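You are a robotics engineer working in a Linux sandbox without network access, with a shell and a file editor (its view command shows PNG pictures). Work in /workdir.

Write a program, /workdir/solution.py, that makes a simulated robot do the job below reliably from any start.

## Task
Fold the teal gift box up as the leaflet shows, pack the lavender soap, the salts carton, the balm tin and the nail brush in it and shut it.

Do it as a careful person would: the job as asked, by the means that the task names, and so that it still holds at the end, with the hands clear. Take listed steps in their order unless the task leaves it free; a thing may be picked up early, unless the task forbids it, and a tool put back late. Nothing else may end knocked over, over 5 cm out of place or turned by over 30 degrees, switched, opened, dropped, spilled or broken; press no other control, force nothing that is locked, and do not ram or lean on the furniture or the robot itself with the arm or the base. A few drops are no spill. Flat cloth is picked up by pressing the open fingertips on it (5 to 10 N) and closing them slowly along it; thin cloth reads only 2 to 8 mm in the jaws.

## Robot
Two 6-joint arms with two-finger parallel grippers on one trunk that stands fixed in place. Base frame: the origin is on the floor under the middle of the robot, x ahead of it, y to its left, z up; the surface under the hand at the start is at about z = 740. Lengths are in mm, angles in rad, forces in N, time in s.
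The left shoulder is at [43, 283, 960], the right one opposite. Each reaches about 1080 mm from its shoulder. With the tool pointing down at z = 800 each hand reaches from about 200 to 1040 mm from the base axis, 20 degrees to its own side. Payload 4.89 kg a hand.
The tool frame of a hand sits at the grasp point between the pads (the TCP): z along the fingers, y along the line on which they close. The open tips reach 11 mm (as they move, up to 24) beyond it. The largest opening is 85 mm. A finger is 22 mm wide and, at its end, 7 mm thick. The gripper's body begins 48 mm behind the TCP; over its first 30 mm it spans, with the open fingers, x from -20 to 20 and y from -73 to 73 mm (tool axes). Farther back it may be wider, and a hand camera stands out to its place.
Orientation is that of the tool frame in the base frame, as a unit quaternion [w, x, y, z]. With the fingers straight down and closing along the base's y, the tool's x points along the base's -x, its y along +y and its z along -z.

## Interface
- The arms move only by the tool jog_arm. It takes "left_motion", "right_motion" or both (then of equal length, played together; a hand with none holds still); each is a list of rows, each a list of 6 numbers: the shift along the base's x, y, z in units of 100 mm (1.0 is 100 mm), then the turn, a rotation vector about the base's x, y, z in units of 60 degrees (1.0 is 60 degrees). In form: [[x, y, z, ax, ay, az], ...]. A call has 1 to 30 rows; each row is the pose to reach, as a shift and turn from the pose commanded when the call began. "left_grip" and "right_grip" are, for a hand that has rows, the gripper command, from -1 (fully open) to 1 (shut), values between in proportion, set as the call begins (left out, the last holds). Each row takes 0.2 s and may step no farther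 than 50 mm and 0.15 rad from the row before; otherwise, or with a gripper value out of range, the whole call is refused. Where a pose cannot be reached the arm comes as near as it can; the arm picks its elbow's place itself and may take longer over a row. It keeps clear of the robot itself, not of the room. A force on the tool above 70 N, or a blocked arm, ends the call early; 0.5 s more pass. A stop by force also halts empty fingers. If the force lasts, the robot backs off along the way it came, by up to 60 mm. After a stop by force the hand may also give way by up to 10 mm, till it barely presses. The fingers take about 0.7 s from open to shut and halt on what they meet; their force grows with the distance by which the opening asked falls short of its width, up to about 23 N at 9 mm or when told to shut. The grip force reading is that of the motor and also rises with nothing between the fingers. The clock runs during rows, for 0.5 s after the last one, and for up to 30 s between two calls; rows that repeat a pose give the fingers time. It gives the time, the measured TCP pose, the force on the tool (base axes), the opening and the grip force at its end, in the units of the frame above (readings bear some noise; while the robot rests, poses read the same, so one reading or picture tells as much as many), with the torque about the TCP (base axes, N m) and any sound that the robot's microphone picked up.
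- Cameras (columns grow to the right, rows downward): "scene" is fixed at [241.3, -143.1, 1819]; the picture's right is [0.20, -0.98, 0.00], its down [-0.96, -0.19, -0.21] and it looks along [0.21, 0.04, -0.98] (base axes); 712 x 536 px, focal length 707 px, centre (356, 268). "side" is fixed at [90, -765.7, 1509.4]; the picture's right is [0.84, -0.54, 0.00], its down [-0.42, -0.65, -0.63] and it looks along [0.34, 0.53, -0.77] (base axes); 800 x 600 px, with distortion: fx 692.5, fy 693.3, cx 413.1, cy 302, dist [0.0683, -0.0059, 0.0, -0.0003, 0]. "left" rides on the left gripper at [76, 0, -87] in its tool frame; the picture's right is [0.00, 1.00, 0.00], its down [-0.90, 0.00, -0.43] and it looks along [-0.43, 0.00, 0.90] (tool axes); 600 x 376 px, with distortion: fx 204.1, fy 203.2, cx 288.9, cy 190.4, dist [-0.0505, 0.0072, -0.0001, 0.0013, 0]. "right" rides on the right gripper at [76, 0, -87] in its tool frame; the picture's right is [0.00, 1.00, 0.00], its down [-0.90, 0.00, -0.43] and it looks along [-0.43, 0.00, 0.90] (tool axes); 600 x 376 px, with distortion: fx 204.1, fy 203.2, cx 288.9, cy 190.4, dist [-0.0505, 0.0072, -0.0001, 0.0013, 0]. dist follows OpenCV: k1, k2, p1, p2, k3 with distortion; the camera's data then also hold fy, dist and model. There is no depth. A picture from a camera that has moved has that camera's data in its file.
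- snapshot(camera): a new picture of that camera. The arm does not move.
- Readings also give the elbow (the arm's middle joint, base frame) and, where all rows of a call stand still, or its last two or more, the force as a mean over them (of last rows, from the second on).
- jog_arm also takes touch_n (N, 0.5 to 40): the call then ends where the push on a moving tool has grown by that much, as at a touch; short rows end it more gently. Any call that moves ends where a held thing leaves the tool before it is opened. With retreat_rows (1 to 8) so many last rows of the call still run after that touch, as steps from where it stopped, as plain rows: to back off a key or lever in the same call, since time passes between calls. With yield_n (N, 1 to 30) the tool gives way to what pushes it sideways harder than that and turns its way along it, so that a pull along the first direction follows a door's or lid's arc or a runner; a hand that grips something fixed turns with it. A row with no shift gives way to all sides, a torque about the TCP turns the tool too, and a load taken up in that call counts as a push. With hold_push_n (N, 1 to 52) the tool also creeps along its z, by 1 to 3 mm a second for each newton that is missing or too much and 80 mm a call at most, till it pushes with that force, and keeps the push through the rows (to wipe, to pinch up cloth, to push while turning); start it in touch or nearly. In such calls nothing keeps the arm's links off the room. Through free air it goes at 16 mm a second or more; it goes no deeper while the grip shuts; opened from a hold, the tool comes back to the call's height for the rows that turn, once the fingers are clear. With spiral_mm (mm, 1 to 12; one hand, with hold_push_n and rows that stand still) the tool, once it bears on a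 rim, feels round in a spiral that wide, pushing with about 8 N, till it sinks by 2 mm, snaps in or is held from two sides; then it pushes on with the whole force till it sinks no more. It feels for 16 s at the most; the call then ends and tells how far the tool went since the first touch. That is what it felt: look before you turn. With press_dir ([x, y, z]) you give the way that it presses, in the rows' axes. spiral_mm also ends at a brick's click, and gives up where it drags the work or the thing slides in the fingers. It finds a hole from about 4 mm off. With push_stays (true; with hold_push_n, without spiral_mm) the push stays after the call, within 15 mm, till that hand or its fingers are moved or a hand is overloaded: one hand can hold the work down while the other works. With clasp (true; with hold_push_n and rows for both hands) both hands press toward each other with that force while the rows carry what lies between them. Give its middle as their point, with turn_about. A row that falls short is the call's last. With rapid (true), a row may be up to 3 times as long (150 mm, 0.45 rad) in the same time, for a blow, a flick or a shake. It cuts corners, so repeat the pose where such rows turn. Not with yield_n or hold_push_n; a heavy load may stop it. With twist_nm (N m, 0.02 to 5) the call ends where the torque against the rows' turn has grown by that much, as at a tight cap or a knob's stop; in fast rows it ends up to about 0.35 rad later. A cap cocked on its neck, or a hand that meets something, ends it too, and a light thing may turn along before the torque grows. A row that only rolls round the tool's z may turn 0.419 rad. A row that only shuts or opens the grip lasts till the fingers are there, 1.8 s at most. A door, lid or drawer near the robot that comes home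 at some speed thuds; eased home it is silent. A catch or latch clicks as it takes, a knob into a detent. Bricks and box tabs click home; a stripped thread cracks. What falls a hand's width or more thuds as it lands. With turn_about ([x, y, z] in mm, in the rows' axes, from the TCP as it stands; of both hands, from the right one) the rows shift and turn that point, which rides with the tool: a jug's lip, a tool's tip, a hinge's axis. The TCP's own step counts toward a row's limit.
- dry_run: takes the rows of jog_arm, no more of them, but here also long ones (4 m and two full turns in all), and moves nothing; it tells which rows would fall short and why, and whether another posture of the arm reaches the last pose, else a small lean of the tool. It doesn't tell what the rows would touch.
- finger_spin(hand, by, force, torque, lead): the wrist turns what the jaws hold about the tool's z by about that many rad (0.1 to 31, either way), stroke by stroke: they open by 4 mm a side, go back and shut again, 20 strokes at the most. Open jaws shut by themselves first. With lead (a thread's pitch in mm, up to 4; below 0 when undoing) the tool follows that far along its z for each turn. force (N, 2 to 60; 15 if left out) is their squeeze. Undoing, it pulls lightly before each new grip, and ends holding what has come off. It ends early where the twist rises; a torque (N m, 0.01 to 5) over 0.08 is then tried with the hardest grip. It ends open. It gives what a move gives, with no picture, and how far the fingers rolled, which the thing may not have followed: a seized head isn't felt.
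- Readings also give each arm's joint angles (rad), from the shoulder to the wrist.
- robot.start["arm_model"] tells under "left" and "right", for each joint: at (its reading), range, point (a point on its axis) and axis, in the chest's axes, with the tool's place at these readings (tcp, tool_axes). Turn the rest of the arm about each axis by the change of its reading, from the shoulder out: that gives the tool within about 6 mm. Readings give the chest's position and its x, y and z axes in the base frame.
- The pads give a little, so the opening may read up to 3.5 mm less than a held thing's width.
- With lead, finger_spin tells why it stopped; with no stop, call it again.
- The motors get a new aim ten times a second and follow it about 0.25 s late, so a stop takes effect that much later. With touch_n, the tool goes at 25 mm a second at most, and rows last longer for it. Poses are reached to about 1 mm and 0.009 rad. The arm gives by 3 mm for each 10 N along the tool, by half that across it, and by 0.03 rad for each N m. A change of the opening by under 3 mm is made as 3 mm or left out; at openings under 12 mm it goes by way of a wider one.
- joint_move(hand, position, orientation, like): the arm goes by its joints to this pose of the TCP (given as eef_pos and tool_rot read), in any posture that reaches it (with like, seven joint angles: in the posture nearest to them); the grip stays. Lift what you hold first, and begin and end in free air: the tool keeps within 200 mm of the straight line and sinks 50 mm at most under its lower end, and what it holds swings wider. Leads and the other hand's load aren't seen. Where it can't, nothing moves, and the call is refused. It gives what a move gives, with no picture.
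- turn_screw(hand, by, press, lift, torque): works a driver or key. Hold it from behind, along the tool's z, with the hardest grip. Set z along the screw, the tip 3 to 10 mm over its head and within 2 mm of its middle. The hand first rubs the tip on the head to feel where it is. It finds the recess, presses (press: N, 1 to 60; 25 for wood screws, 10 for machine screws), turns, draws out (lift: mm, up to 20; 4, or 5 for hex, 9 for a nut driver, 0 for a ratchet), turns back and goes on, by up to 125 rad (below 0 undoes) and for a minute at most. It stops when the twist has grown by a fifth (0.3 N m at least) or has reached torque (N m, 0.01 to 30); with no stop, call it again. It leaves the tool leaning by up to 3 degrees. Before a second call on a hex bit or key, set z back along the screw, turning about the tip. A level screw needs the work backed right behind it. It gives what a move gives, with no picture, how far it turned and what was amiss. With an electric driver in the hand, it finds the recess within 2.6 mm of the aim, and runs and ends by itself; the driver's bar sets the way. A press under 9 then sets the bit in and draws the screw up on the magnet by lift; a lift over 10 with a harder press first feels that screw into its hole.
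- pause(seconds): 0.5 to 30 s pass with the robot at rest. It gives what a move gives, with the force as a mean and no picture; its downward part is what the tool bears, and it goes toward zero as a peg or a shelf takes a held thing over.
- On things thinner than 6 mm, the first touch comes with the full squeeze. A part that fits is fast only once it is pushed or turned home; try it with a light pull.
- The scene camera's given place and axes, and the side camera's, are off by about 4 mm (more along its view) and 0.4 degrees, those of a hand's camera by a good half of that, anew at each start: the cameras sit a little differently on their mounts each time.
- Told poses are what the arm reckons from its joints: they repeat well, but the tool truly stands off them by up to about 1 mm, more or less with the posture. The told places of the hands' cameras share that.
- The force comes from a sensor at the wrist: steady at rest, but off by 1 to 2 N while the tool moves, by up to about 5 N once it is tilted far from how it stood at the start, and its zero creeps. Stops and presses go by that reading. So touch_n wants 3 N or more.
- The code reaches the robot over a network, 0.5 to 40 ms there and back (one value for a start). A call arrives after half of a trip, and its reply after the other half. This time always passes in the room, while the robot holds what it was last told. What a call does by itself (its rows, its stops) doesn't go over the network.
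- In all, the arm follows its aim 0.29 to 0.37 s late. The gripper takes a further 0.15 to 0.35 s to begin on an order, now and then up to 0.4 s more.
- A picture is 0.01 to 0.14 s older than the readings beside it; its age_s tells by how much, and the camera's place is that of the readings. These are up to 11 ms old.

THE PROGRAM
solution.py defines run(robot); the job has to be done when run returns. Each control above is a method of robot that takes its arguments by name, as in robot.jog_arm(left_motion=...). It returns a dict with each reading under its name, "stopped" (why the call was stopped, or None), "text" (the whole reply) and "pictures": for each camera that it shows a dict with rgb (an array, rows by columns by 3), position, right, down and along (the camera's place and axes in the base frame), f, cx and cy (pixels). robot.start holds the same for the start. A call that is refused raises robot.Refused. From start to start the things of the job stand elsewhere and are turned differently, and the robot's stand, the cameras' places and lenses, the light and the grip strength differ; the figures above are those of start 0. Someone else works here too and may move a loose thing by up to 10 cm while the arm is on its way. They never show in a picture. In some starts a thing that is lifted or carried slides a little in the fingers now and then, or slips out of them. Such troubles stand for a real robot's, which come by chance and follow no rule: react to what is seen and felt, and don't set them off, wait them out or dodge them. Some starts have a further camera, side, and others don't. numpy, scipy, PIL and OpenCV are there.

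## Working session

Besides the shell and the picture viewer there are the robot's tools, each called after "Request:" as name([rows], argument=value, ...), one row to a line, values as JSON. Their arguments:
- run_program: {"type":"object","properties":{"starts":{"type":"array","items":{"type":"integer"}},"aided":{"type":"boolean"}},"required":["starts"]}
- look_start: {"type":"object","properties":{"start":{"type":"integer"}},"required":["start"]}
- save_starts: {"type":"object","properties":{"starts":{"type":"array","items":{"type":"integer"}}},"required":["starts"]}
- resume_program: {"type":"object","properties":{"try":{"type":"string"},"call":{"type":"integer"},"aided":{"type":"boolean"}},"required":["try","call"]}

Start 0 reads:
clock: 0.0
left_eef_pos: [575.5, 220.1, 991.3]
left_tool_rot: [0.0, 0.0, 1.0, 0.0]
left_wrist_force: [0.0, 0.0, 0.0]
left_ft_torque: [0.0, 0.0, 0.0]
left_width: 85.3
left_finger_force: 0.2
left_joint angles: [0.126, 0.171, 0.0, 1.78, 1.951, 1.571, 0.126]
left_elbow: [131.0, 403.9, 1378.8]
right_eef_pos: [637.3, -292.6, 1057.7]
right_tool_rot: [0.0, 0.001, 1.0, 0.0]
right_wrist_force: [0.0, 0.0, 0.0]
right_ft_torque: [0.0, 0.0, 0.0]
right_width: 85.3
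right_finger_force: 0.0
right_joint angles: [-0.01, 0.216, 0.0, 1.548, 1.765, 1.571, -0.01]
right_elbow: [151.0, -413.9, 1374.9]
chest position: [-0.0, -0.1, 960.0]
chest axes: [[1.0, -0.0004, 0.0], [0.0004, 1.0, 0.0], [0.0, 0.0, 1.0]]
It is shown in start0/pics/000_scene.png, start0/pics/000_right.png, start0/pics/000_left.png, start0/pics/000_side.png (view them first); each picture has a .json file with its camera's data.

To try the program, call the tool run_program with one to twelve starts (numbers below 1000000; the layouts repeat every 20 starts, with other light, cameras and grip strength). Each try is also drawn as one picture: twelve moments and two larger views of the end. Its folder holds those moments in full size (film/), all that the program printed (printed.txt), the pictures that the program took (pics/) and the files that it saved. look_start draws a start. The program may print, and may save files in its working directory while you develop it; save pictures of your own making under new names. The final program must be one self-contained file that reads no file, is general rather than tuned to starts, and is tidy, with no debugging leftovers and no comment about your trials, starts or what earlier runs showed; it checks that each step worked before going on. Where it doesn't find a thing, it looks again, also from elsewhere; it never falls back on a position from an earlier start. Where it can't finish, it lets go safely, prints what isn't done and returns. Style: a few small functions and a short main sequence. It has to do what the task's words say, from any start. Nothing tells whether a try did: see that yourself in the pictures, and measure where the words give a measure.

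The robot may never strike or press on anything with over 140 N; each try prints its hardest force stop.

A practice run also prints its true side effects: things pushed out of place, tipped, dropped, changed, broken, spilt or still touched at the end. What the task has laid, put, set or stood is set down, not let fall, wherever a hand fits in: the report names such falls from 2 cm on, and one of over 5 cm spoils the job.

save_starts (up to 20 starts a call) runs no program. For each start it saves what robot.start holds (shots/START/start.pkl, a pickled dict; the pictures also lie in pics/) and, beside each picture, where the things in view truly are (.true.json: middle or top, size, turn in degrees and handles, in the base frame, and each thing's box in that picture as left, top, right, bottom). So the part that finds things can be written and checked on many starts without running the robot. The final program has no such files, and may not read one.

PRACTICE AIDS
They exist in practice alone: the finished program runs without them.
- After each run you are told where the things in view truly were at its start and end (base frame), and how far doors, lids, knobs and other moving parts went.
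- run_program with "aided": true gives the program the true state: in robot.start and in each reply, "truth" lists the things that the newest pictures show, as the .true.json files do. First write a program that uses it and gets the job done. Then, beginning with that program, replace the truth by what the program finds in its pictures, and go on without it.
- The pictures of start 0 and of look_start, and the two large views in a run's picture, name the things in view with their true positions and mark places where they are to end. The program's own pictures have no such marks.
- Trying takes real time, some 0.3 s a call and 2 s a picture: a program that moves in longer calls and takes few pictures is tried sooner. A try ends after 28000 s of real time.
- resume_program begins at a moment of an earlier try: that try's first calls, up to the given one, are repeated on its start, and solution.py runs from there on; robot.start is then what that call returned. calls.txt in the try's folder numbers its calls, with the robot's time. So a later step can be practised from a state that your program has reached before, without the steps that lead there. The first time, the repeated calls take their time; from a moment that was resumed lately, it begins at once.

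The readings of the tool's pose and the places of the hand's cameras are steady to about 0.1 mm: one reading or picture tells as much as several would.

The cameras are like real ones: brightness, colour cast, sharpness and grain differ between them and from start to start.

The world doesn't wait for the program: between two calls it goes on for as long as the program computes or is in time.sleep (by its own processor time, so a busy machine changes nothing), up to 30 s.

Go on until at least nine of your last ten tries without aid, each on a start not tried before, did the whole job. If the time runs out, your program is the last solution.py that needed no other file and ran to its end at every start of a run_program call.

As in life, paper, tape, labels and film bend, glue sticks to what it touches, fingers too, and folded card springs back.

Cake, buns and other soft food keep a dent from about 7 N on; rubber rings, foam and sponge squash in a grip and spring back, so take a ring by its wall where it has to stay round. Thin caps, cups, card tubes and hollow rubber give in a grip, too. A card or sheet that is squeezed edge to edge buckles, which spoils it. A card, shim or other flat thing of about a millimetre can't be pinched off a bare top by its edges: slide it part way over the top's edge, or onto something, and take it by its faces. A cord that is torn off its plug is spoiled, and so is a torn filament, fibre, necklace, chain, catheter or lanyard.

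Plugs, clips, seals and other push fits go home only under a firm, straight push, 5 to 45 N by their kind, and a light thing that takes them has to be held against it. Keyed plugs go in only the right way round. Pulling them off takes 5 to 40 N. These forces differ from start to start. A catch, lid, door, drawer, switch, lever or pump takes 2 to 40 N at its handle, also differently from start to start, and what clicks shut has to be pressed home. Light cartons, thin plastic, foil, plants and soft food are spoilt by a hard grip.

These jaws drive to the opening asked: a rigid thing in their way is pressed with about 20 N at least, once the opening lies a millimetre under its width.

```bash
cd /workdir; ls -laR . | head -50; cat start0/pics/*.json; nproc; free -g; python3 -V
```

```text
.:
total 16
drwxr-xr-x  4 agent agent 4096 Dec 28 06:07 .
drwxr-xr-x 22 root  root  4096 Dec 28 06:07 ..
drwxr-xr-x  2 agent agent 4096 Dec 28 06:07 pics
drwxr-xr-x  3 agent agent 4096 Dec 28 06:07 start0

./pics:
total 8
drwxr-xr-x 2 agent agent 4096 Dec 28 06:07 .
drwxr-xr-x 4 agent agent 4096 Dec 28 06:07 ..

./start0:
total 12
drwxr-xr-x 3 agent agent 4096 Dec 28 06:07 .
drwxr-xr-x 4 agent agent 4096 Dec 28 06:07 ..
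drwxr-xr-x 2 agent agent 4096 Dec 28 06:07 pics

./start0/pics:
total 1784
drwxr-xr-x 2 agent agent   4096 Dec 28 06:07 .
drwxr-xr-x 3 agent agent   4096 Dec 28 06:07 ..
-rw-r--r-- 1 agent agent    270 Jan  1  1970 000_left.json
-rw-r--r-- 1 agent agent 285501 Jan  1  1970 000_left.png
-rw-r--r-- 1 agent agent    275 Jan  1  1970 000_right.json
-rw-r--r-- 1 agent agent 337319 Jan  1  1970 000_right.png
-rw-r--r-- 1 agent agent    195 Jan  1  1970 000_scene.json
-rw-r--r-- 1 agent agent 545827 Jan  1  1970 000_scene.png
-rw-r--r-- 1 agent agent    267 Jan  1  1970 000_side.json
-rw-r--r-- 1 agent agent 624979 Jan  1  1970 000_side.png
{"position": [499.8, 220.7, 1078.2], "right": [-0.0018, 1.0, -0.0008], "down": [0.9016, 0.0019, 0.4325], "along": [0.4325, 0.0, -0.9016], "f": 204.1, "cx": 288.9, "cy": 190.4, "fy": 203.2, "dist": [-0.0505, 0.0072, -0.0001, 0.0013, 0], "model": "radial", "age_s": 0.029}{"position": [562.1, -293.1, 1145.2], "right": [-0.0001, 1.0, -0.0001], "down": [0.9017, 0.0002, 0.4324], "along": [0.4324, -0.0002, -0.9017], "f": 204.1, "cx": 288.9, "cy": 190.4, "fy": 203.2, "dist": [-0.0505, 0.0072, -0.0001, 0.0013, 0], "model": "radial", "age_s": 0.046}{"position": [241.3, -143.1, 1819.0], "right": [0.198, -0.9802, 0.0], "down": [-0.9579, -0.1935, -0.2121], "along": [0.2079, 0.042, -0.9773], "f": 706.6, "cx": 356.0, "cy": 268.0, "age_s": 0.069}{"position": [90.0, -765.7, 1509.4], "right": [0.844, -0.5364, 0.0], "down": [-0.4156, -0.654, -0.6321], "along": [0.339, 0.5335, -0.7749], "f": 692.5, "cx": 413.1, "cy": 302.0, "fy": 693.3, "dist": [0.0683, -0.0059, 0.0, -0.0003, 0], "model": "radial", "age_s": 0.1}2
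               total        used        free      shared  buff/cache   available
Mem:               3           0           3           0           0           3
Swap:              0           0           0
Python 3.13.15
```

View /workdir/start0/pics/000_scene.png

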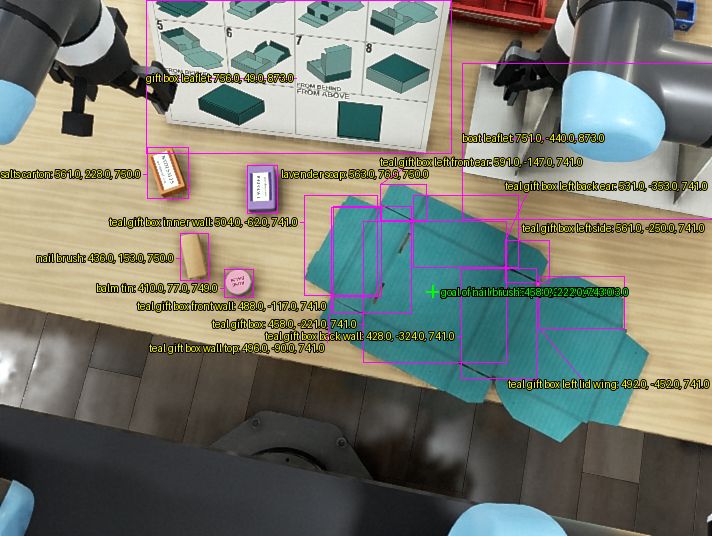

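View /workdir/start0/pics/000_side.png

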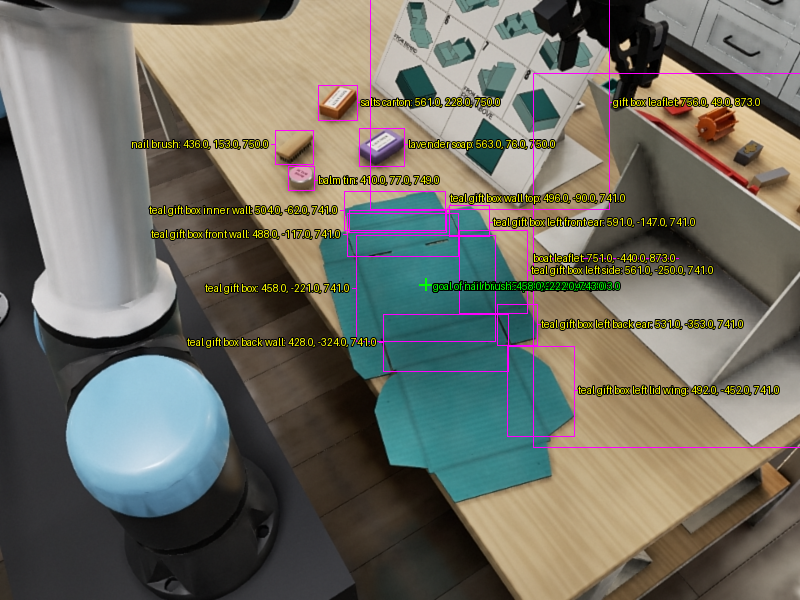

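View /workdir/start0/pics/000_left.png

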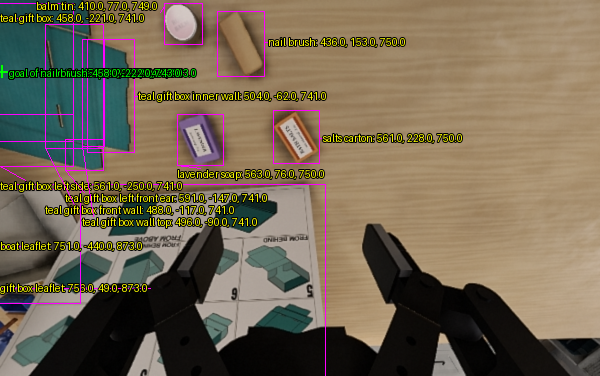

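View /workdir/start0/pics/000_right.png

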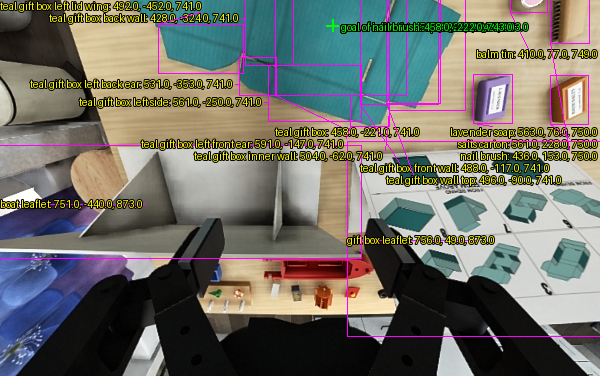

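Request:
save_starts(starts=[0,1,2,3,4,5,6,7,8,9,10,11,12,13,14,15,16,17,18,19])

```text
shots/0: start.pkl, pics/000_scene.true.json, pics/000_right.true.json, pics/000_left.true.json, pics/000_side.true.json
shots/1: start.pkl, pics/000_scene.true.json, pics/000_right.true.json, pics/000_left.true.json, pics/000_side.true.json
shots/2: start.pkl, pics/000_scene.true.json, pics/000_right.true.json, pics/000_left.true.json, pics/000_side.true.json
shots/3: start.pkl, pics/000_scene.true.json, pics/000_right.true.json, pics/000_left.true.json, pics/000_side.true.json
shots/4: start.pkl, pics/000_scene.true.json, pics/000_right.true.json, pics/000_left.true.json, pics/000_side.true.json
shots/5: start.pkl, pics/000_scene.true.json, pics/000_right.true.json, pics/000_left.true.json, pics/000_side.true.json
shots/6: start.pkl, pics/000_scene.true.json, pics/000_right.true.json, pics/000_left.true.json, pics/000_side.true.json
shots/7: start.pkl, pics/000_scene.true.json, pics/000_right.true.json, pics/000_left.true.json, pics/000_side.true.json
shots/8: start.pkl, pics/000_scene.true.json, pics/000_right.true.json, pics/000_left.true.json, pics/000_side.true.json
shots/9: start.pkl, pics/000_scene.true.json, pics/000_right.true.json, pics/000_left.true.json, pics/000_side.true.json
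shots/10: start.pkl, pics/000_scene.true.json, pics/000_right.true.json, pics/000_left.true.json, pics/000_side.true.json
shots/11: start.pkl, pics/000_scene.true.json, pics/000_right.true.json, pics/000_left.true.json, pics/000_side.true.json
shots/12: start.pkl, pics/000_scene.true.json, pics/000_right.true.json, pics/000_left.true.json, pics/000_side.true.json
shots/13: start.pkl, pics/000_scene.true.json, pics/000_right.true.json, pics/000_left.true.json, pics/000_side.true.json
shots/14: start.pkl, pics/000_scene.true.json, pics/000_right.true.json, pics/000_left.true.json, pics/000_side.true.json
shots/15: start.pkl, pics/000_scene.true.json, pics/000_right.true.json, pics/000_left.true.json, pics/000_side.true.json
shots/16: start.pkl, pics/000_scene.true.json, pics/000_right.true.json, pics/000_left.true.json, pics/000_side.true.json
shots/17: start.pkl, pics/000_scene.true.json, pics/000_right.true.json, pics/000_left.true.json, pics/000_side.true.json
shots/18: start.pkl, pics/000_scene.true.json, pics/000_right.true.json, pics/000_left.true.json, pics/000_side.true.json
shots/19: start.pkl, pics/000_scene.true.json, pics/000_right.true.json, pics/000_left.true.json, pics/000_side.true.json
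```

```bash
cd /workdir; ls -R shots/0 shots/1; cat shots/0/pics/000_scene.true.json; echo; python3 -c "
import pickle
d=pickle.load(open('shots/0/start.pkl','rb'))
for k,v in d.items():
    if k=='pictures':
        for c,p in v.items(): print(c,{a:(b if a!='rgb' else b.shape) for a,b in p.items()})
    else: print(k,':',v)
"
```

```text
shots/0:
pics
start.pkl

shots/0/pics:
000_left.json
000_left.png
000_left.true.json
000_right.json
000_right.png
000_right.true.json
000_scene.json
000_scene.png
000_scene.true.json
000_side.json
000_side.png
000_side.true.json

shots/1:
pics
start.pkl

shots/1/pics:
000_left.json
000_left.png
000_left.true.json
000_right.json
000_right.png
000_right.true.json
000_scene.json
000_scene.png
000_scene.true.json
000_side.json
000_side.png
000_side.true.json
{"time_s": 0.0, "things": [{"name": "teal gift box", "centre": [458.0, -221.0, 741.0], "size": [163.0, 163.0, 3.0], "yaw": 164.0, "tilt": 0, "foot_top_z": [740.0, 743.0], "box": [363, 221, 506, 362]}, {"name": "lavender soap", "centre": [563.0, 76.0, 750.0], "size": [72.0, 44.0, 21.0], "yaw": 14.0, "tilt": 0, "foot_top_z": [740.0, 761.0], "box": [247, 165, 277, 213]}, {"name": "teal gift box inside", "top": [458.0, -222.0, 743.0], "size": [136.0, 126.0], "yaw": 164.0}, {"name": "salts carton", "centre": [561.0, 228.0, 750.0], "size": [70.0, 40.0, 20.0], "yaw": -148.0, "tilt": 0, "foot_top_z": [740.0, 760.0], "box": [147, 147, 188, 198]}, {"name": "balm tin", "centre": [410.0, 77.0, 749.0], "size": [41.0, 41.0, 19.0], "yaw": 114.0, "tilt": 0, "foot_top_z": [740.0, 759.0], "box": [224, 269, 253, 297]}, {"name": "nail brush", "centre": [436.0, 153.0, 750.0], "size": [70.0, 30.0, 21.0], "yaw": -154.0, "tilt": 0, "foot_top_z": [740.0, 761.0], "box": [180, 233, 208, 280]}, {"name": "gift box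 leaflet", "centre": [756.0, 49.0, 873.0], "size": [420.0, 193.0, 265.0], "yaw": -86.0, "tilt": 0, "foot_top_z": [740.0, 1005.0], "box": [146, 0, 451, 153]}, {"name": "boat leaflet", "centre": [751.0, -440.0, 873.0], "size": [420.0, 193.0, 265.0], "yaw": 90.0, "tilt": 0, "foot_top_z": [740.0, 1005.0], "box": [462, 63, 712, 219]}, {"name": "teal gift box left side", "centre": [561.0, -250.0, 741.0], "moves": "turns", "axis": [-0.28, -0.96, 0.0], "pivot": [536.0, -243.0, 741.0], "now": -0.0, "shut_open": [90.0, 0.0], "box": [413, 195, 518, 267]}, {"name": "teal gift box left back ear", "centre": [531.0, -353.0, 741.0], "handles": [[515.0, -371.0, 741.0]], "moves": "turns", "axis": [-0.96, 0.28, 0.0], "pivot": [540.0, -326.0, 741.0], "now": 0.0, "shut_open": [90.0, 0.0], "box": [505, 240, 549, 282]}, {"name": "teal gift box left front ear", "centre": [591.0, -147.0, 741.0], "handles": [[587.0, -122.0, 741.0]], "moves": "turns", "axis": [0.96, -0.28, 0.0], "pivot": [583.0, -175.0, 741.0], "now": -0.0, "shut_open": [90.0, 0.0], "box": [380, 184, 426, 220]}, {"name": "teal gift box back wall", "centre": [428.0, -324.0, 741.0], "moves": "turns", "axis": [-0.96, 0.28, 0.0], "pivot": [435.0, -299.0, 741.0], "now": -0.0, "shut_open": [90.0, 0.0], "box": [461, 268, 536, 378]}, {"name": "teal gift box left lid wing", "centre": [492.0, -452.0, 741.0], "handles": [[504.0, -467.0, 741.0]], "moves": "turns", "axis": [-0.28, -0.96, 0.0], "pivot": [474.0, -443.0, 741.0], "now": 0.0, "shut_open": [90.0, 0.0], "box": [539, 276, 624, 328]}, {"name": "teal gift box inner wall", "centre": [504.0, -62.0, 741.0], "handles": [[508.0, -46.0, 741.0]], "moves": "turns", "axis": [0.96, -0.28, 0.0], "pivot": [497.0, -87.0, 741.0], "now": -0.0, "shut_open": [90.0, 0.0], "box": [304, 195, 377, 295]}, {"name":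 "teal gift box front wall", "centre": [488.0, -117.0, 741.0], "moves": "turns", "axis": [0.96, -0.28, 0.0], "pivot": [481.0, -142.0, 741.0], "now": -0.0, "shut_open": [90.0, 0.0], "box": [333, 206, 411, 313]}, {"name": "teal gift box wall top", "centre": [496.0, -90.0, 741.0], "moves": "turns", "axis": [0.96, -0.28, 0.0], "pivot": [495.0, -93.0, 741.0], "now": -0.0, "shut_open": [90.0, 0.0], "box": [331, 207, 381, 296]}]}
stopped : None
text : clock: 0.0
left_eef_pos: [575.5, 220.1, 991.3]
left_tool_rot: [0.0, 0.0, 1.0, 0.0]
left_wrist_force: [0.0, 0.0, 0.0]
left_ft_torque: [0.0, 0.0, 0.0]
left_width: 85.3
left_finger_force: 0.2
left_joint angles: [0.126, 0.171, 0.0, 1.78, 1.951, 1.571, 0.126]
left_elbow: [131.0, 403.9, 1378.8]
right_eef_pos: [637.3, -292.6, 1057.7]
right_tool_rot: [0.0, 0.001, 1.0, 0.0]
right_wrist_force: [0.0, 0.0, 0.0]
right_ft_torque: [0.0, 0.0, 0.0]
right_width: 85.3
right_finger_force: 0.0
right_joint angles: [-0.01, 0.216, 0.0, 1.548, 1.765, 1.571, -0.01]
right_elbow: [151.0, -413.9, 1374.9]
chest position: [-0.0, -0.1, 960.0]
chest axes: [[1.0, -0.0004, 0.0], [0.0004, 1.0, 0.0], [0.0, 0.0, 1.0]]
clock : 0.0
left_eef_pos : [575.5, 220.1, 991.3]
left_tool_rot : [0.0, 0.0, 1.0, 0.0]
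left_wrist_force : [0.0, 0.0, 0.0]
left_ft_torque : [0.0, 0.0, 0.0]
left_width : 85.3
left_finger_force : 0.2
left_joint angles : [0.126, 0.171, 0.0, 1.78, 1.951, 1.571, 0.126]
left_elbow : [131.0, 403.9, 1378.8]
right_eef_pos : [637.3, -292.6, 1057.7]
right_tool_rot : [0.0, 0.001, 1.0, 0.0]
right_wrist_force : [0.0, 0.0, 0.0]
right_ft_torque : [0.0, 0.0, 0.0]
right_width : 85.3
right_finger_force : 0.0
right_joint angles : [-0.01, 0.216, 0.0, 1.548, 1.765, 1.571, -0.01]
right_elbow : [151.0, -413.9, 1374.9]
chest position : [-0.0, -0.1, 960.0]
chest axes : [[1.0, -0.0004, 0.0], [0.0004, 1.0, 0.0], [0.0, 0.0, 1.0]]
scene {'position': array([ 241.3, -143.1, 1819. ]), 'right': array([ 0.198 , -0.9802,  0.    ]), 'down': array([-0.9579, -0.1935, -0.2121]), 'along': array([ 0.2079,  0.042 , -0.9773]), 'f': 706.6, 'cx': 356.0, 'cy': 268.0, 'age_s': 0.069, 'rgb': (536, 712, 3)}
right {'position': array([ 562.1, -293.1, 1145.2]), 'right': array([-1.e-04,  1.e+00, -1.e-04]), 'down': array([9.017e-01, 2.000e-04, 4.324e-01]), 'along': array([ 4.324e-01, -2.000e-04, -9.017e-01]), 'f': 204.1, 'cx': 288.9, 'cy': 190.4, 'fy': 203.2, 'dist': array([-0.0505,  0.0072, -0.0001,  0.0013,  0.    ]), 'model': 'radial', 'age_s': 0.046, 'rgb': (376, 600, 3)}
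left {'position': array([ 499.8,  220.7, 1078.2]), 'right': array([-1.8e-03,  1.0e+00, -8.0e-04]), 'down': array([0.9016, 0.0019, 0.4325]), 'along': array([ 0.4325,  0.    , -0.9016]), 'f': 204.1, 'cx': 288.9, 'cy': 190.4, 'fy': 203.2, 'dist': array([-0.0505,  0.0072, -0.0001,  0.0013,  0.    ]), 'model': 'radial', 'age_s': 0.029, 'rgb': (376, 600, 3)}
side {'position': array([  90. , -765.7, 1509.4]), 'right': array([ 0.844 , -0.5364,  0.    ]), 'down': array([-0.4156, -0.654 , -0.6321]), 'along': array([ 0.339 ,  0.5335, -0.7749]), 'f': 692.5, 'cx': 413.1, 'cy': 302.0, 'fy': 693.3, 'dist': array([ 0.0683, -0.0059,  0.    , -0.0003,  0.    ]), 'model': 'radial', 'age_s': 0.1, 'rgb': (600, 800, 3)}
arm_model : {'left': {'at': [0.12479, 0.17052, 0.0, 1.78058, 1.9518, 1.57045, 0.12566], 'range': [[-2.96706, 2.96706], [-1.65806, 1.95477], [0.0, 0.0], [0.03491, 2.86234], [-1.15192, 4.76475], [-2.96706, 2.96706], [-3.05433, 3.05433]], 'point': [[60.0, 420.0, 0.0], [42.8, 283.1, 0.0], [42.8, 283.1, 0.0], [130.7, 404.1, 418.8], [491.8, 358.7, 273.3], [476.0, 232.7, 273.3], [575.3, 220.2, 173.4]], 'axis': [[0.0, 0.0, -1.0], [0.1245, 0.9922, 0.0], [0.0, 0.0, 0.0], [0.1245, 0.9922, 0.0], [-0.1245, -0.9922, 0.0], [0.9922, -0.1245, 0.0006], [-0.0006, 0.0004, 1.0]], 'slides': [False, False, False, False, False, False, False], 'tcp': [575.4, 220.2, 31.3], 'tool_axes': [[-1.0, -0.0008, -0.0006], [-0.0008, 1.0, -0.0004], [0.0006, -0.0004, -1.0]]}, 'right': {'at': [-0.01065, 0.2166, 0.0, 1.54776, 1.76505, 1.57097, -0.01012], 'range': [[-2.96706, 2.96706], [-1.65806, 1.95477], [0.0, 0.0], [0.03491, 2.86234], [-1.15192, 4.76475], [-2.96706, 2.96706], [-3.05433, 3.05433]], 'point': [[60.0, -420.0, 0.0], [61.5, -282.0, 0.0], [61.5, -282.0, 0.0], [151.4, -414.0, 415.1], [536.0, -418.1, 339.7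], [537.4, -291.1, 339.7], [637.5, -292.2, 239.7]], 'axis': [[0.0, 0.0, 1.0], [0.0107, 0.9999, 0.0], [0.0, 0.0, 0.0], [0.0107, 0.9999, 0.0], [-0.0107, -0.9999, 0.0], [-0.9999, 0.0107, -0.0006], [0.0006, -0.0001, -1.0]], 'slides': [False, False, False, False, False, False, False], 'tcp': [637.5, -292.2, 97.7], 'tool_axes': [[-1.0, 0.0006, -0.0006], [0.0006, 1.0, -0.0001], [0.0006, -0.0001, -1.0]]}}
```

```bash
cd /workdir; mkdir -p v; python3 -c "
import pickle,numpy as np,cv2
ims=[]
for s in range(20):
    d=pickle.load(open(f'shots/{s}/start.pkl','rb'))
    im=d['pictures']['scene']['rgb'][:,:,::-1].copy()
    print(s,im.shape,list(d['pictures']),d['pictures']['scene']['position'],d['pictures']['scene']['f'],d['left_eef_pos'],d['right_eef_pos'],d.get('chest position'))
    im=cv2.resize(im,(712,536))
    cv2.putText(im,str(s),(10,30),0,1,(0,0,255),2)
    ims.append(im)
for k in range(0,20,4):
    cv2.imwrite(f'v/sc{k}.png',np.vstack([np.hstack(ims[k:k+2]),np.hstack(ims[k+2:k+4])]))
"; pip list 2>/dev/null
```

```text
0 (536, 712, 3) ['scene', 'right', 'left', 'side'] [ 241.3 -143.1 1819. ] 706.6 [575.5, 220.1, 991.3] [637.3, -292.6, 1057.7] [-0.0, -0.1, 960.0]
1 (536, 712, 3) ['scene', 'right', 'left', 'side'] [ 283.7  -35.4 1911.9] 461.4 [620.6, 504.1, 1066.2] [558.6, -44.7, 1079.5] [-0.0, -0.1, 960.0]
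2 (536, 712, 3) ['scene', 'right', 'left', 'side'] [ 280.1  150.  1795.1] 597.8 [629.8, 470.5, 1030.0] [558.8, -42.0, 1016.0] [0.1, 0.2, 960.1]
3 (536, 712, 3) ['scene', 'right', 'left', 'side'] [ 218.1  121.7 2194.7] 736.3 [596.1, 520.7, 1050.1] [641.1, -85.6, 982.9] [0.1, 0.0, 959.8]
4 (536, 712, 3) ['scene', 'right', 'left', 'side'] [ -13.8   57.  2144.7] 736.3 [675.1, 293.5, 1046.0] [598.0, -133.1, 1025.9] [-0.1, 0.0, 960.0]
5 (536, 712, 3) ['scene', 'right', 'left', 'side'] [ 253.7 -130.6 1771.4] 699.1 [583.3, 206.6, 1011.9] [697.7, -394.6, 1024.3] [-0.1, 0.2, 960.0]
6 (536, 712, 3) ['scene', 'right', 'left', 'side'] [ 272.8  -83.8 1864.4] 482.3 [604.2, 429.1, 981.1] [650.4, -154.3, 1015.9] [-0.3, -0.0, 959.9]
7 (536, 712, 3) ['scene', 'right', 'left', 'side'] [ 1.2780e+02 -1.2000e+00  1.8678e+03] 711.3 [605.3, 396.1, 1057.6] [595.6, -70.2, 987.3] [0.2, 0.2, 960.0]
8 (536, 712, 3) ['scene', 'right', 'left', 'side'] [ 193.9  244.4 1769.5] 728.9 [544.2, 413.5, 997.5] [551.0, -103.5, 1016.1] [-0.1, 0.1, 959.9]
9 (536, 712, 3) ['scene', 'right', 'left', 'side'] [ 251.6   81.5 1836.1] 593.0 [501.6, 531.4, 985.7] [560.5, -11.3, 1016.3] [0.1, 0.0, 959.9]
10 (536, 712, 3) ['scene', 'right', 'left', 'side'] [  66.9 -105.6 1844.4] 634.0 [572.7, 264.8, 1041.8] [546.9, -315.7, 999.8] [0.1, 0.1, 960.1]
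11 (536, 712, 3) ['scene', 'right', 'left', 'side'] [ 164.5 -136.  1824.4] 634.8 [587.2, 266.8, 1061.7] [609.1, -237.7, 1048.7] [0.1, 0.1, 960.0]
12 (536, 712, 3) ['scene', 'right', 'left', 'side'] [ 116.2  120.  1827.7] 582.9 [674.6, 293.9, 1057.4] [608.4, -239.6, 1029.4] [0.0, -0.0, 960.0]
13 (536, 712, 3) ['scene', 'right', 'left', 'side'] [ 140.9  152.9 1809.2] 674.1 [509.4, 447.4, 999.5] [558.1, -50.0, 980.3] [-0.2, -0.0, 959.9]
14 (536, 712, 3) ['scene', 'right', 'left', 'side'] [ 140.6  102.2 1819.4] 668.1 [545.9, 369.0, 1033.5] [550.8, -107.4, 1058.2] [-0.1, -0.1, 959.9]
15 (536, 712, 3) ['scene', 'right', 'left', 'side'] [ 1.2030e+02 -8.0000e-01  1.8529e+03] 635.4 [558.6, 479.7, 1052.9] [559.4, -33.5, 1068.7] [-0.0, 0.0, 959.9]
16 (536, 712, 3) ['scene', 'right', 'left', 'side'] [ -41.9   52.5 1753.1] 697.1 [543.0, 397.7, 1060.4] [557.0, -54.6, 1067.0] [0.1, -0.0, 960.0]
17 (536, 712, 3) ['scene', 'right', 'left', 'side'] [ 124.3   21.3 1903.2] 536.9 [677.2, 431.9, 1007.6] [551.0, -100.5, 1052.3] [0.1, 0.1, 959.9]
18 (536, 712, 3) ['scene', 'right', 'left', 'side'] [ 284.8   10.1 1801.1] 736.3 [571.3, 245.6, 1031.9] [534.9, -165.6, 1034.4] [-0.0, 0.1, 960.2]
19 (536, 712, 3) ['scene', 'right', 'left', 'side'] [ 152.1  -11.6 1803.8] 680.6 [509.5, 388.3, 979.1] [554.8, -77.1, 1016.1] [0.1, 0.2, 959.9]
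```

View /workdir/v/sc0.png

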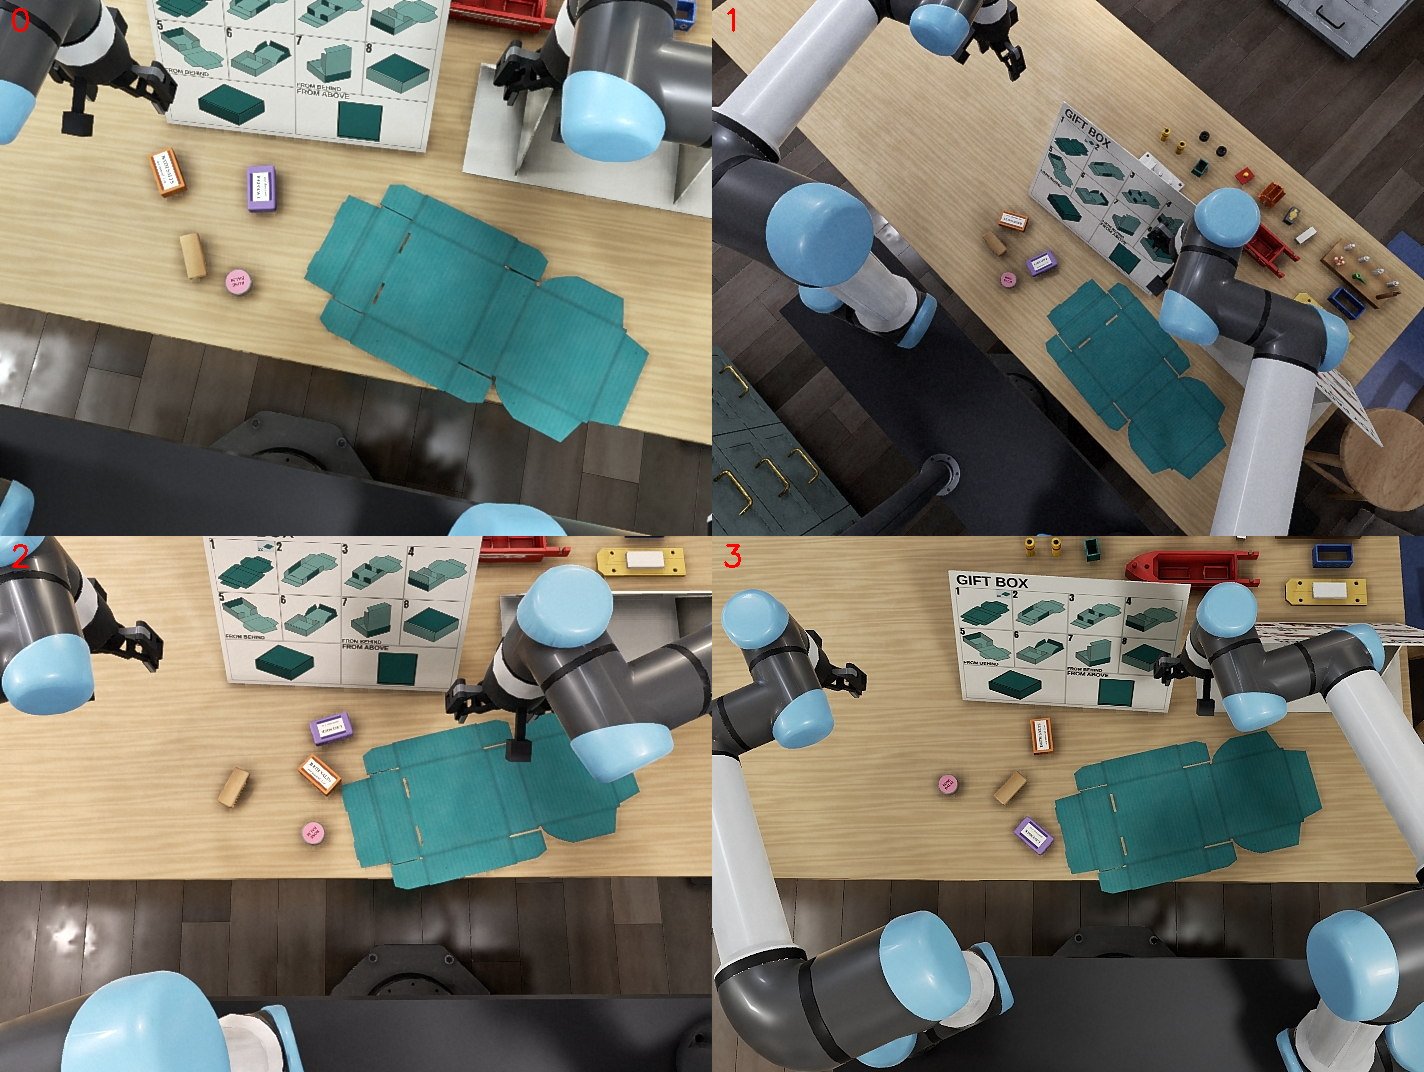

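View /workdir/v/sc4.png

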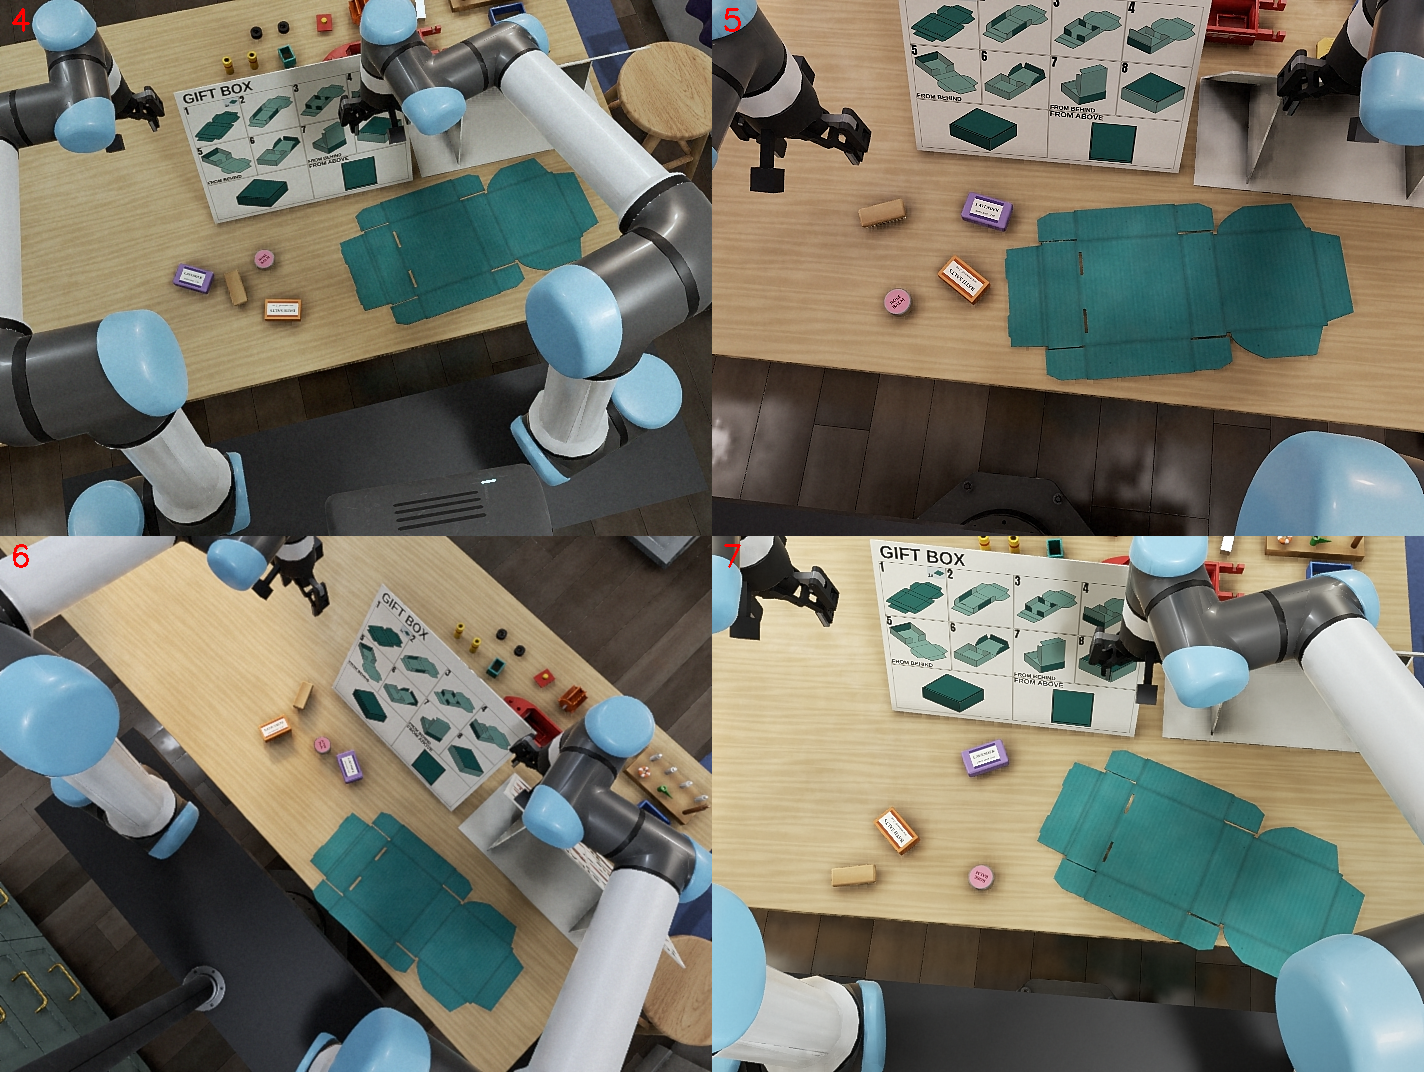

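```bash
cd /workdir; python3 -c "
import json
for s in range(20):
    T={}
    for c in ['scene','side','left','right']:
        for t in json.load(open(f'shots/{s}/pics/000_{c}.true.json'))['things']: T[t['name']]=t
    print(s, ' | '.join(f\"{n[:14]} {[int(x) for x in t.get('centre',t.get('top'))]} {[int(x) for x in t['size']]} {int(t['yaw'])}\" for n,t in T.items() if 'size' in t))
"; python3 -c "import torch" ; python3 -c "import mujoco"; python3 -c "import matplotlib"; python3 -c "import cv2,scipy,numpy; print(cv2.__version__,scipy.__version__,numpy.__version__)"
```

```text
0 teal gift box [458, -221, 741] [163, 163, 3] 164 | lavender soap [563, 76, 750] [72, 44, 21] 14 | teal gift box  [458, -222, 743] [136, 126] 164 | salts carton [561, 228, 750] [70, 40, 20] -148 | balm tin [410, 77, 749] [41, 41, 19] 114 | nail brush [436, 153, 750] [70, 30, 21] -154 | gift box leafl [756, 49, 873] [420, 193, 265] -86 | boat leaflet [751, -440, 873] [420, 193, 265] 90
1 teal gift box [392, -102, 741] [163, 163, 3] 175 | lavender soap [420, 197, 750] [72, 44, 21] -19 | teal gift box  [392, -104, 743] [136, 126] 175 | salts carton [447, 331, 750] [70, 40, 20] 118 | balm tin [329, 225, 749] [41, 41, 19] -59 | nail brush [370, 320, 750] [70, 30, 21] 85 | gift box leafl [637, 158, 873] [420, 193, 265] -86 | boat leaflet [651, -340, 873] [420, 193, 265] 90
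2 teal gift box [494, -26, 741] [163, 163, 3] -167 | lavender soap [628, 192, 750] [72, 44, 21] 106 | teal gift box  [494, -28, 743] [136, 126] -167 | salts carton [543, 213, 750] [70, 40, 20] -132 | balm tin [437, 223, 749] [41, 41, 19] 134 | nail brush [520, 365, 750] [70, 30, 21] -27
3 teal gift box [439, -42, 741] [163, 163, 3] -167 | lavender soap [397, 198, 750] [72, 44, 21] 50 | teal gift box  [440, -44, 743] [136, 126] -167 | salts carton [599, 185, 750] [70, 40, 20] 7 | balm tin [499, 371, 749] [41, 41, 19] -45 | nail brush [492, 247, 750] [70, 30, 21] -42 | gift box leafl [760, 133, 873] [420, 193, 265] -93 | boat leaflet [751, -340, 873] [420, 193, 265] 90
4 teal gift box [447, -225, 741] [163, 163, 3] -174 | lavender soap [494, 271, 750] [72, 44, 21] -120 | teal gift box  [448, -227, 743] [136, 126] -174 | salts carton [388, 111, 750] [70, 40, 20] 76 | balm tin [500, 126, 749] [41, 41, 19] -60 | nail brush [454, 192, 750] [70, 30, 21] 8 | gift box leafl [699, 0, 873] [420, 193, 265] -90 | boat leaflet [701, -440, 873] [420, 193, 265] 90
5 teal gift box [526, -197, 741] [163, 163, 3] -170 | lavender soap [622, 38, 750] [72, 44, 21] -101 | teal gift box  [526, -199, 743] [136, 126] -170 | salts carton [510, 58, 750] [70, 40, 20] 57 | balm tin [464, 150, 749] [41, 41, 19] -43 | nail brush [601, 198, 750] [70, 30, 21] 112 | boat leaflet [801, -490, 873] [420, 193, 265] 90 | gift box leafl [815, -43, 873] [420, 193, 265] -89
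6 teal gift box [344, -129, 741] [163, 163, 3] -174 | lavender soap [470, 149, 750] [72, 44, 21] -114 | teal gift box  [344, -131, 743] [136, 126] -174 | salts carton [404, 342, 750] [70, 40, 20] -17 | balm tin [459, 232, 749] [41, 41, 19] 69 | nail brush [509, 357, 750] [70, 30, 21] 27 | boat leaflet [651, -340, 873] [420, 193, 265] 90 | gift box leafl [670, 116, 873] [420, 193, 265] -91 | boat hull [855, -120, 764] [280, 72, 48] 90 | main deck [815, -405, 748] [168, 58, 17] 90 | paddle wheel [975, -100, 764] [47, 47, 70] 90
7 teal gift box [413, -136, 741] [163, 163, 3] 160 | lavender soap [539, 167, 750] [72, 44, 21] -66 | teal gift box  [413, -137, 743] [136, 126] 160 | salts carton [402, 297, 750] [70, 40, 20] 46 | balm tin [336, 150, 749] [41, 41, 19] 70 | nail brush [322, 352, 750] [70, 30, 21] 101 | gift box leafl [705, 125, 873] [420, 193, 265] -92 | boat leaflet [701, -340, 873] [420, 193, 265] 90
8 teal gift box [434, -106, 741] [163, 163, 3] 173 | lavender soap [496, 168, 750] [72, 44, 21] -112 | teal gift box  [434, -108, 743] [136, 126] 173 | salts carton [576, 257, 750] [70, 40, 20] -171 | balm tin [410, 164, 749] [41, 41, 19] -111 | nail brush [418, 313, 750] [70, 30, 21] 66 | gift box leafl [760, 129, 873] [420, 193, 265] -93
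9 teal gift box [461, 11, 741] [163, 163, 3] -175 | lavender soap [291, 201, 750] [72, 44, 21] 81 | teal gift box  [461, 10, 743] [136, 126] -175 | salts carton [377, 381, 750] [70, 40, 20] -48 | balm tin [563, 310, 749] [41, 41, 19] -73 | nail brush [406, 285, 750] [70, 30, 21] -100 | gift box leafl [705, 212, 873] [420, 193, 265] -91
10 teal gift box [382, -195, 741] [163, 163, 3] 165 | lavender soap [353, 91, 750] [72, 44, 21] 167 | teal gift box  [381, -197, 743] [136, 126] 165 | salts carton [252, 95, 750] [70, 40, 20] -26 | balm tin [469, 108, 749] [41, 41, 19] 48 | nail brush [320, 213, 750] [70, 30, 21] -22 | boat leaflet [651, -440, 873] [420, 193, 265] 90 | gift box leafl [648, 68, 873] [420, 193, 265] -90
11 teal gift box [395, -162, 741] [163, 163, 3] 166 | lavender soap [387, 142, 750] [72, 44, 21] -78 | teal gift box  [395, -163, 743] [136, 126] 166 | salts carton [484, 83, 750] [70, 40, 20] -18 | balm tin [468, 179, 749] [41, 41, 19] -28 | nail brush [319, 48, 750] [70, 30, 21] -138 | gift box leafl [698, 30, 873] [420, 193, 265] -84 | boat leaflet [701, -490, 873] [420, 193, 265] 90 | boat hull [905, -270, 764] [280, 72, 48] 90
12 teal gift box [332, -205, 741] [163, 163, 3] 175 | lavender soap [485, 184, 750] [72, 44, 21] -102 | teal gift box  [332, -206, 743] [136, 126] 175 | salts carton [384, 204, 750] [70, 40, 20] 163 | balm tin [277, 190, 749] [41, 41, 19] 50 | nail brush [439, 45, 750] [70, 30, 21] 36 | boat leaflet [651, -440, 873] [420, 193, 265] 90 | gift box leafl [656, 26, 873] [420, 193, 265] -90 | boat hull [855, -220, 764] [280, 72, 48] 90 | boat funnel [905, 115, 762] [18, 19, 44] 90
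13 teal gift box [391, -23, 741] [163, 163, 3] -175 | lavender soap [476, 197, 750] [72, 44, 21] -134 | teal gift box  [391, -24, 743] [136, 126] -175 | salts carton [462, 302, 750] [70, 40, 20] -86 | balm tin [390, 239, 749] [41, 41, 19] -56 | nail brush [277, 216, 750] [70, 30, 21] -21 | gift box leafl [662, 115, 873] [420, 193, 265] -90 | boat leaflet [651, -340, 873] [420, 193, 265] 90
14 teal gift box [404, -120, 741] [163, 163, 3] -170 | lavender soap [519, 376, 750] [72, 44, 21] 165 | teal gift box  [404, -122, 743] [136, 126] -170 | salts carton [519, 217, 750] [70, 40, 20] 150 | balm tin [329, 146, 749] [41, 41, 19] 128 | nail brush [412, 331, 750] [70, 30, 21] 102 | gift box leafl [701, 170, 873] [420, 193, 265] -90 | boat leaflet [701, -340, 873] [420, 193, 265] 90
15 teal gift box [346, -56, 741] [163, 163, 3] -173 | lavender soap [496, 111, 750] [72, 44, 21] 88 | teal gift box  [346, -58, 743] [136, 126] -173 | salts carton [417, 284, 750] [70, 40, 20] -128 | balm tin [306, 247, 749] [41, 41, 19] 39 | nail brush [475, 206, 750] [70, 30, 21] 168 | gift box leafl [657, 124, 873] [420, 193, 265] -89 | boat leaflet [651, -340, 873] [420, 193, 265] 90
16 teal gift box [378, -41, 741] [163, 163, 3] -175 | lavender soap [327, 318, 750] [72, 44, 21] 83 | teal gift box  [378, -42, 743] [136, 126] -175 | salts carton [468, 180, 750] [70, 40, 20] -2 | balm tin [385, 217, 749] [41, 41, 19] 23 | nail brush [296, 178, 750] [70, 30, 21] 107 | gift box leafl [681, 190, 873] [420, 193, 265] -82 | boat leaflet [701, -340, 873] [420, 193, 265] 90
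17 teal gift box [351, -148, 741] [163, 163, 3] -164 | lavender soap [339, 117, 750] [72, 44, 21] -151 | teal gift box  [352, -149, 743] [136, 126] -164 | salts carton [446, 160, 750] [70, 40, 20] 105 | balm tin [388, 238, 749] [41, 41, 19] 101 | nail brush [286, 241, 750] [70, 30, 21] -84 | gift box leafl [662, 94, 873] [420, 193, 265] -91 | boat leaflet [651, -390, 873] [420, 193, 265] 90
18 teal gift box [526, -126, 741] [163, 163, 3] 174 | lavender soap [650, 294, 750] [72, 44, 21] 175 | teal gift box  [526, -128, 743] [136, 126] 174 | salts carton [641, 148, 750] [70, 40, 20] 62 | balm tin [658, 66, 749] [41, 41, 19] -179 | nail brush [534, 141, 750] [70, 30, 21] 47
19 teal gift box [406, -95, 741] [163, 163, 3] 163 | lavender soap [480, 154, 750] [72, 44, 21] -76 | teal gift box  [406, -96, 743] [136, 126] 163 | salts carton [496, 351, 750] [70, 40, 20] 80 | balm tin [376, 219, 749] [41, 41, 19] 82 | nail brush [388, 320, 750] [70, 30, 21] -154 | gift box leafl [699, 100, 873] [420, 193, 265] -90 | boat leaflet [701, -340, 873] [420, 193, 265] 90
4.12.0 1.16.1 2.3.5Traceback (most recent call last):
  File "<string>", line 1, in <module>
    import torch
ModuleNotFoundError: No module named 'torch'
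Traceback (most recent call last):
  File "<string>", line 1, in <module>
    import matplotlib
ModuleNotFoundError: No module named 'matplotlib'
```

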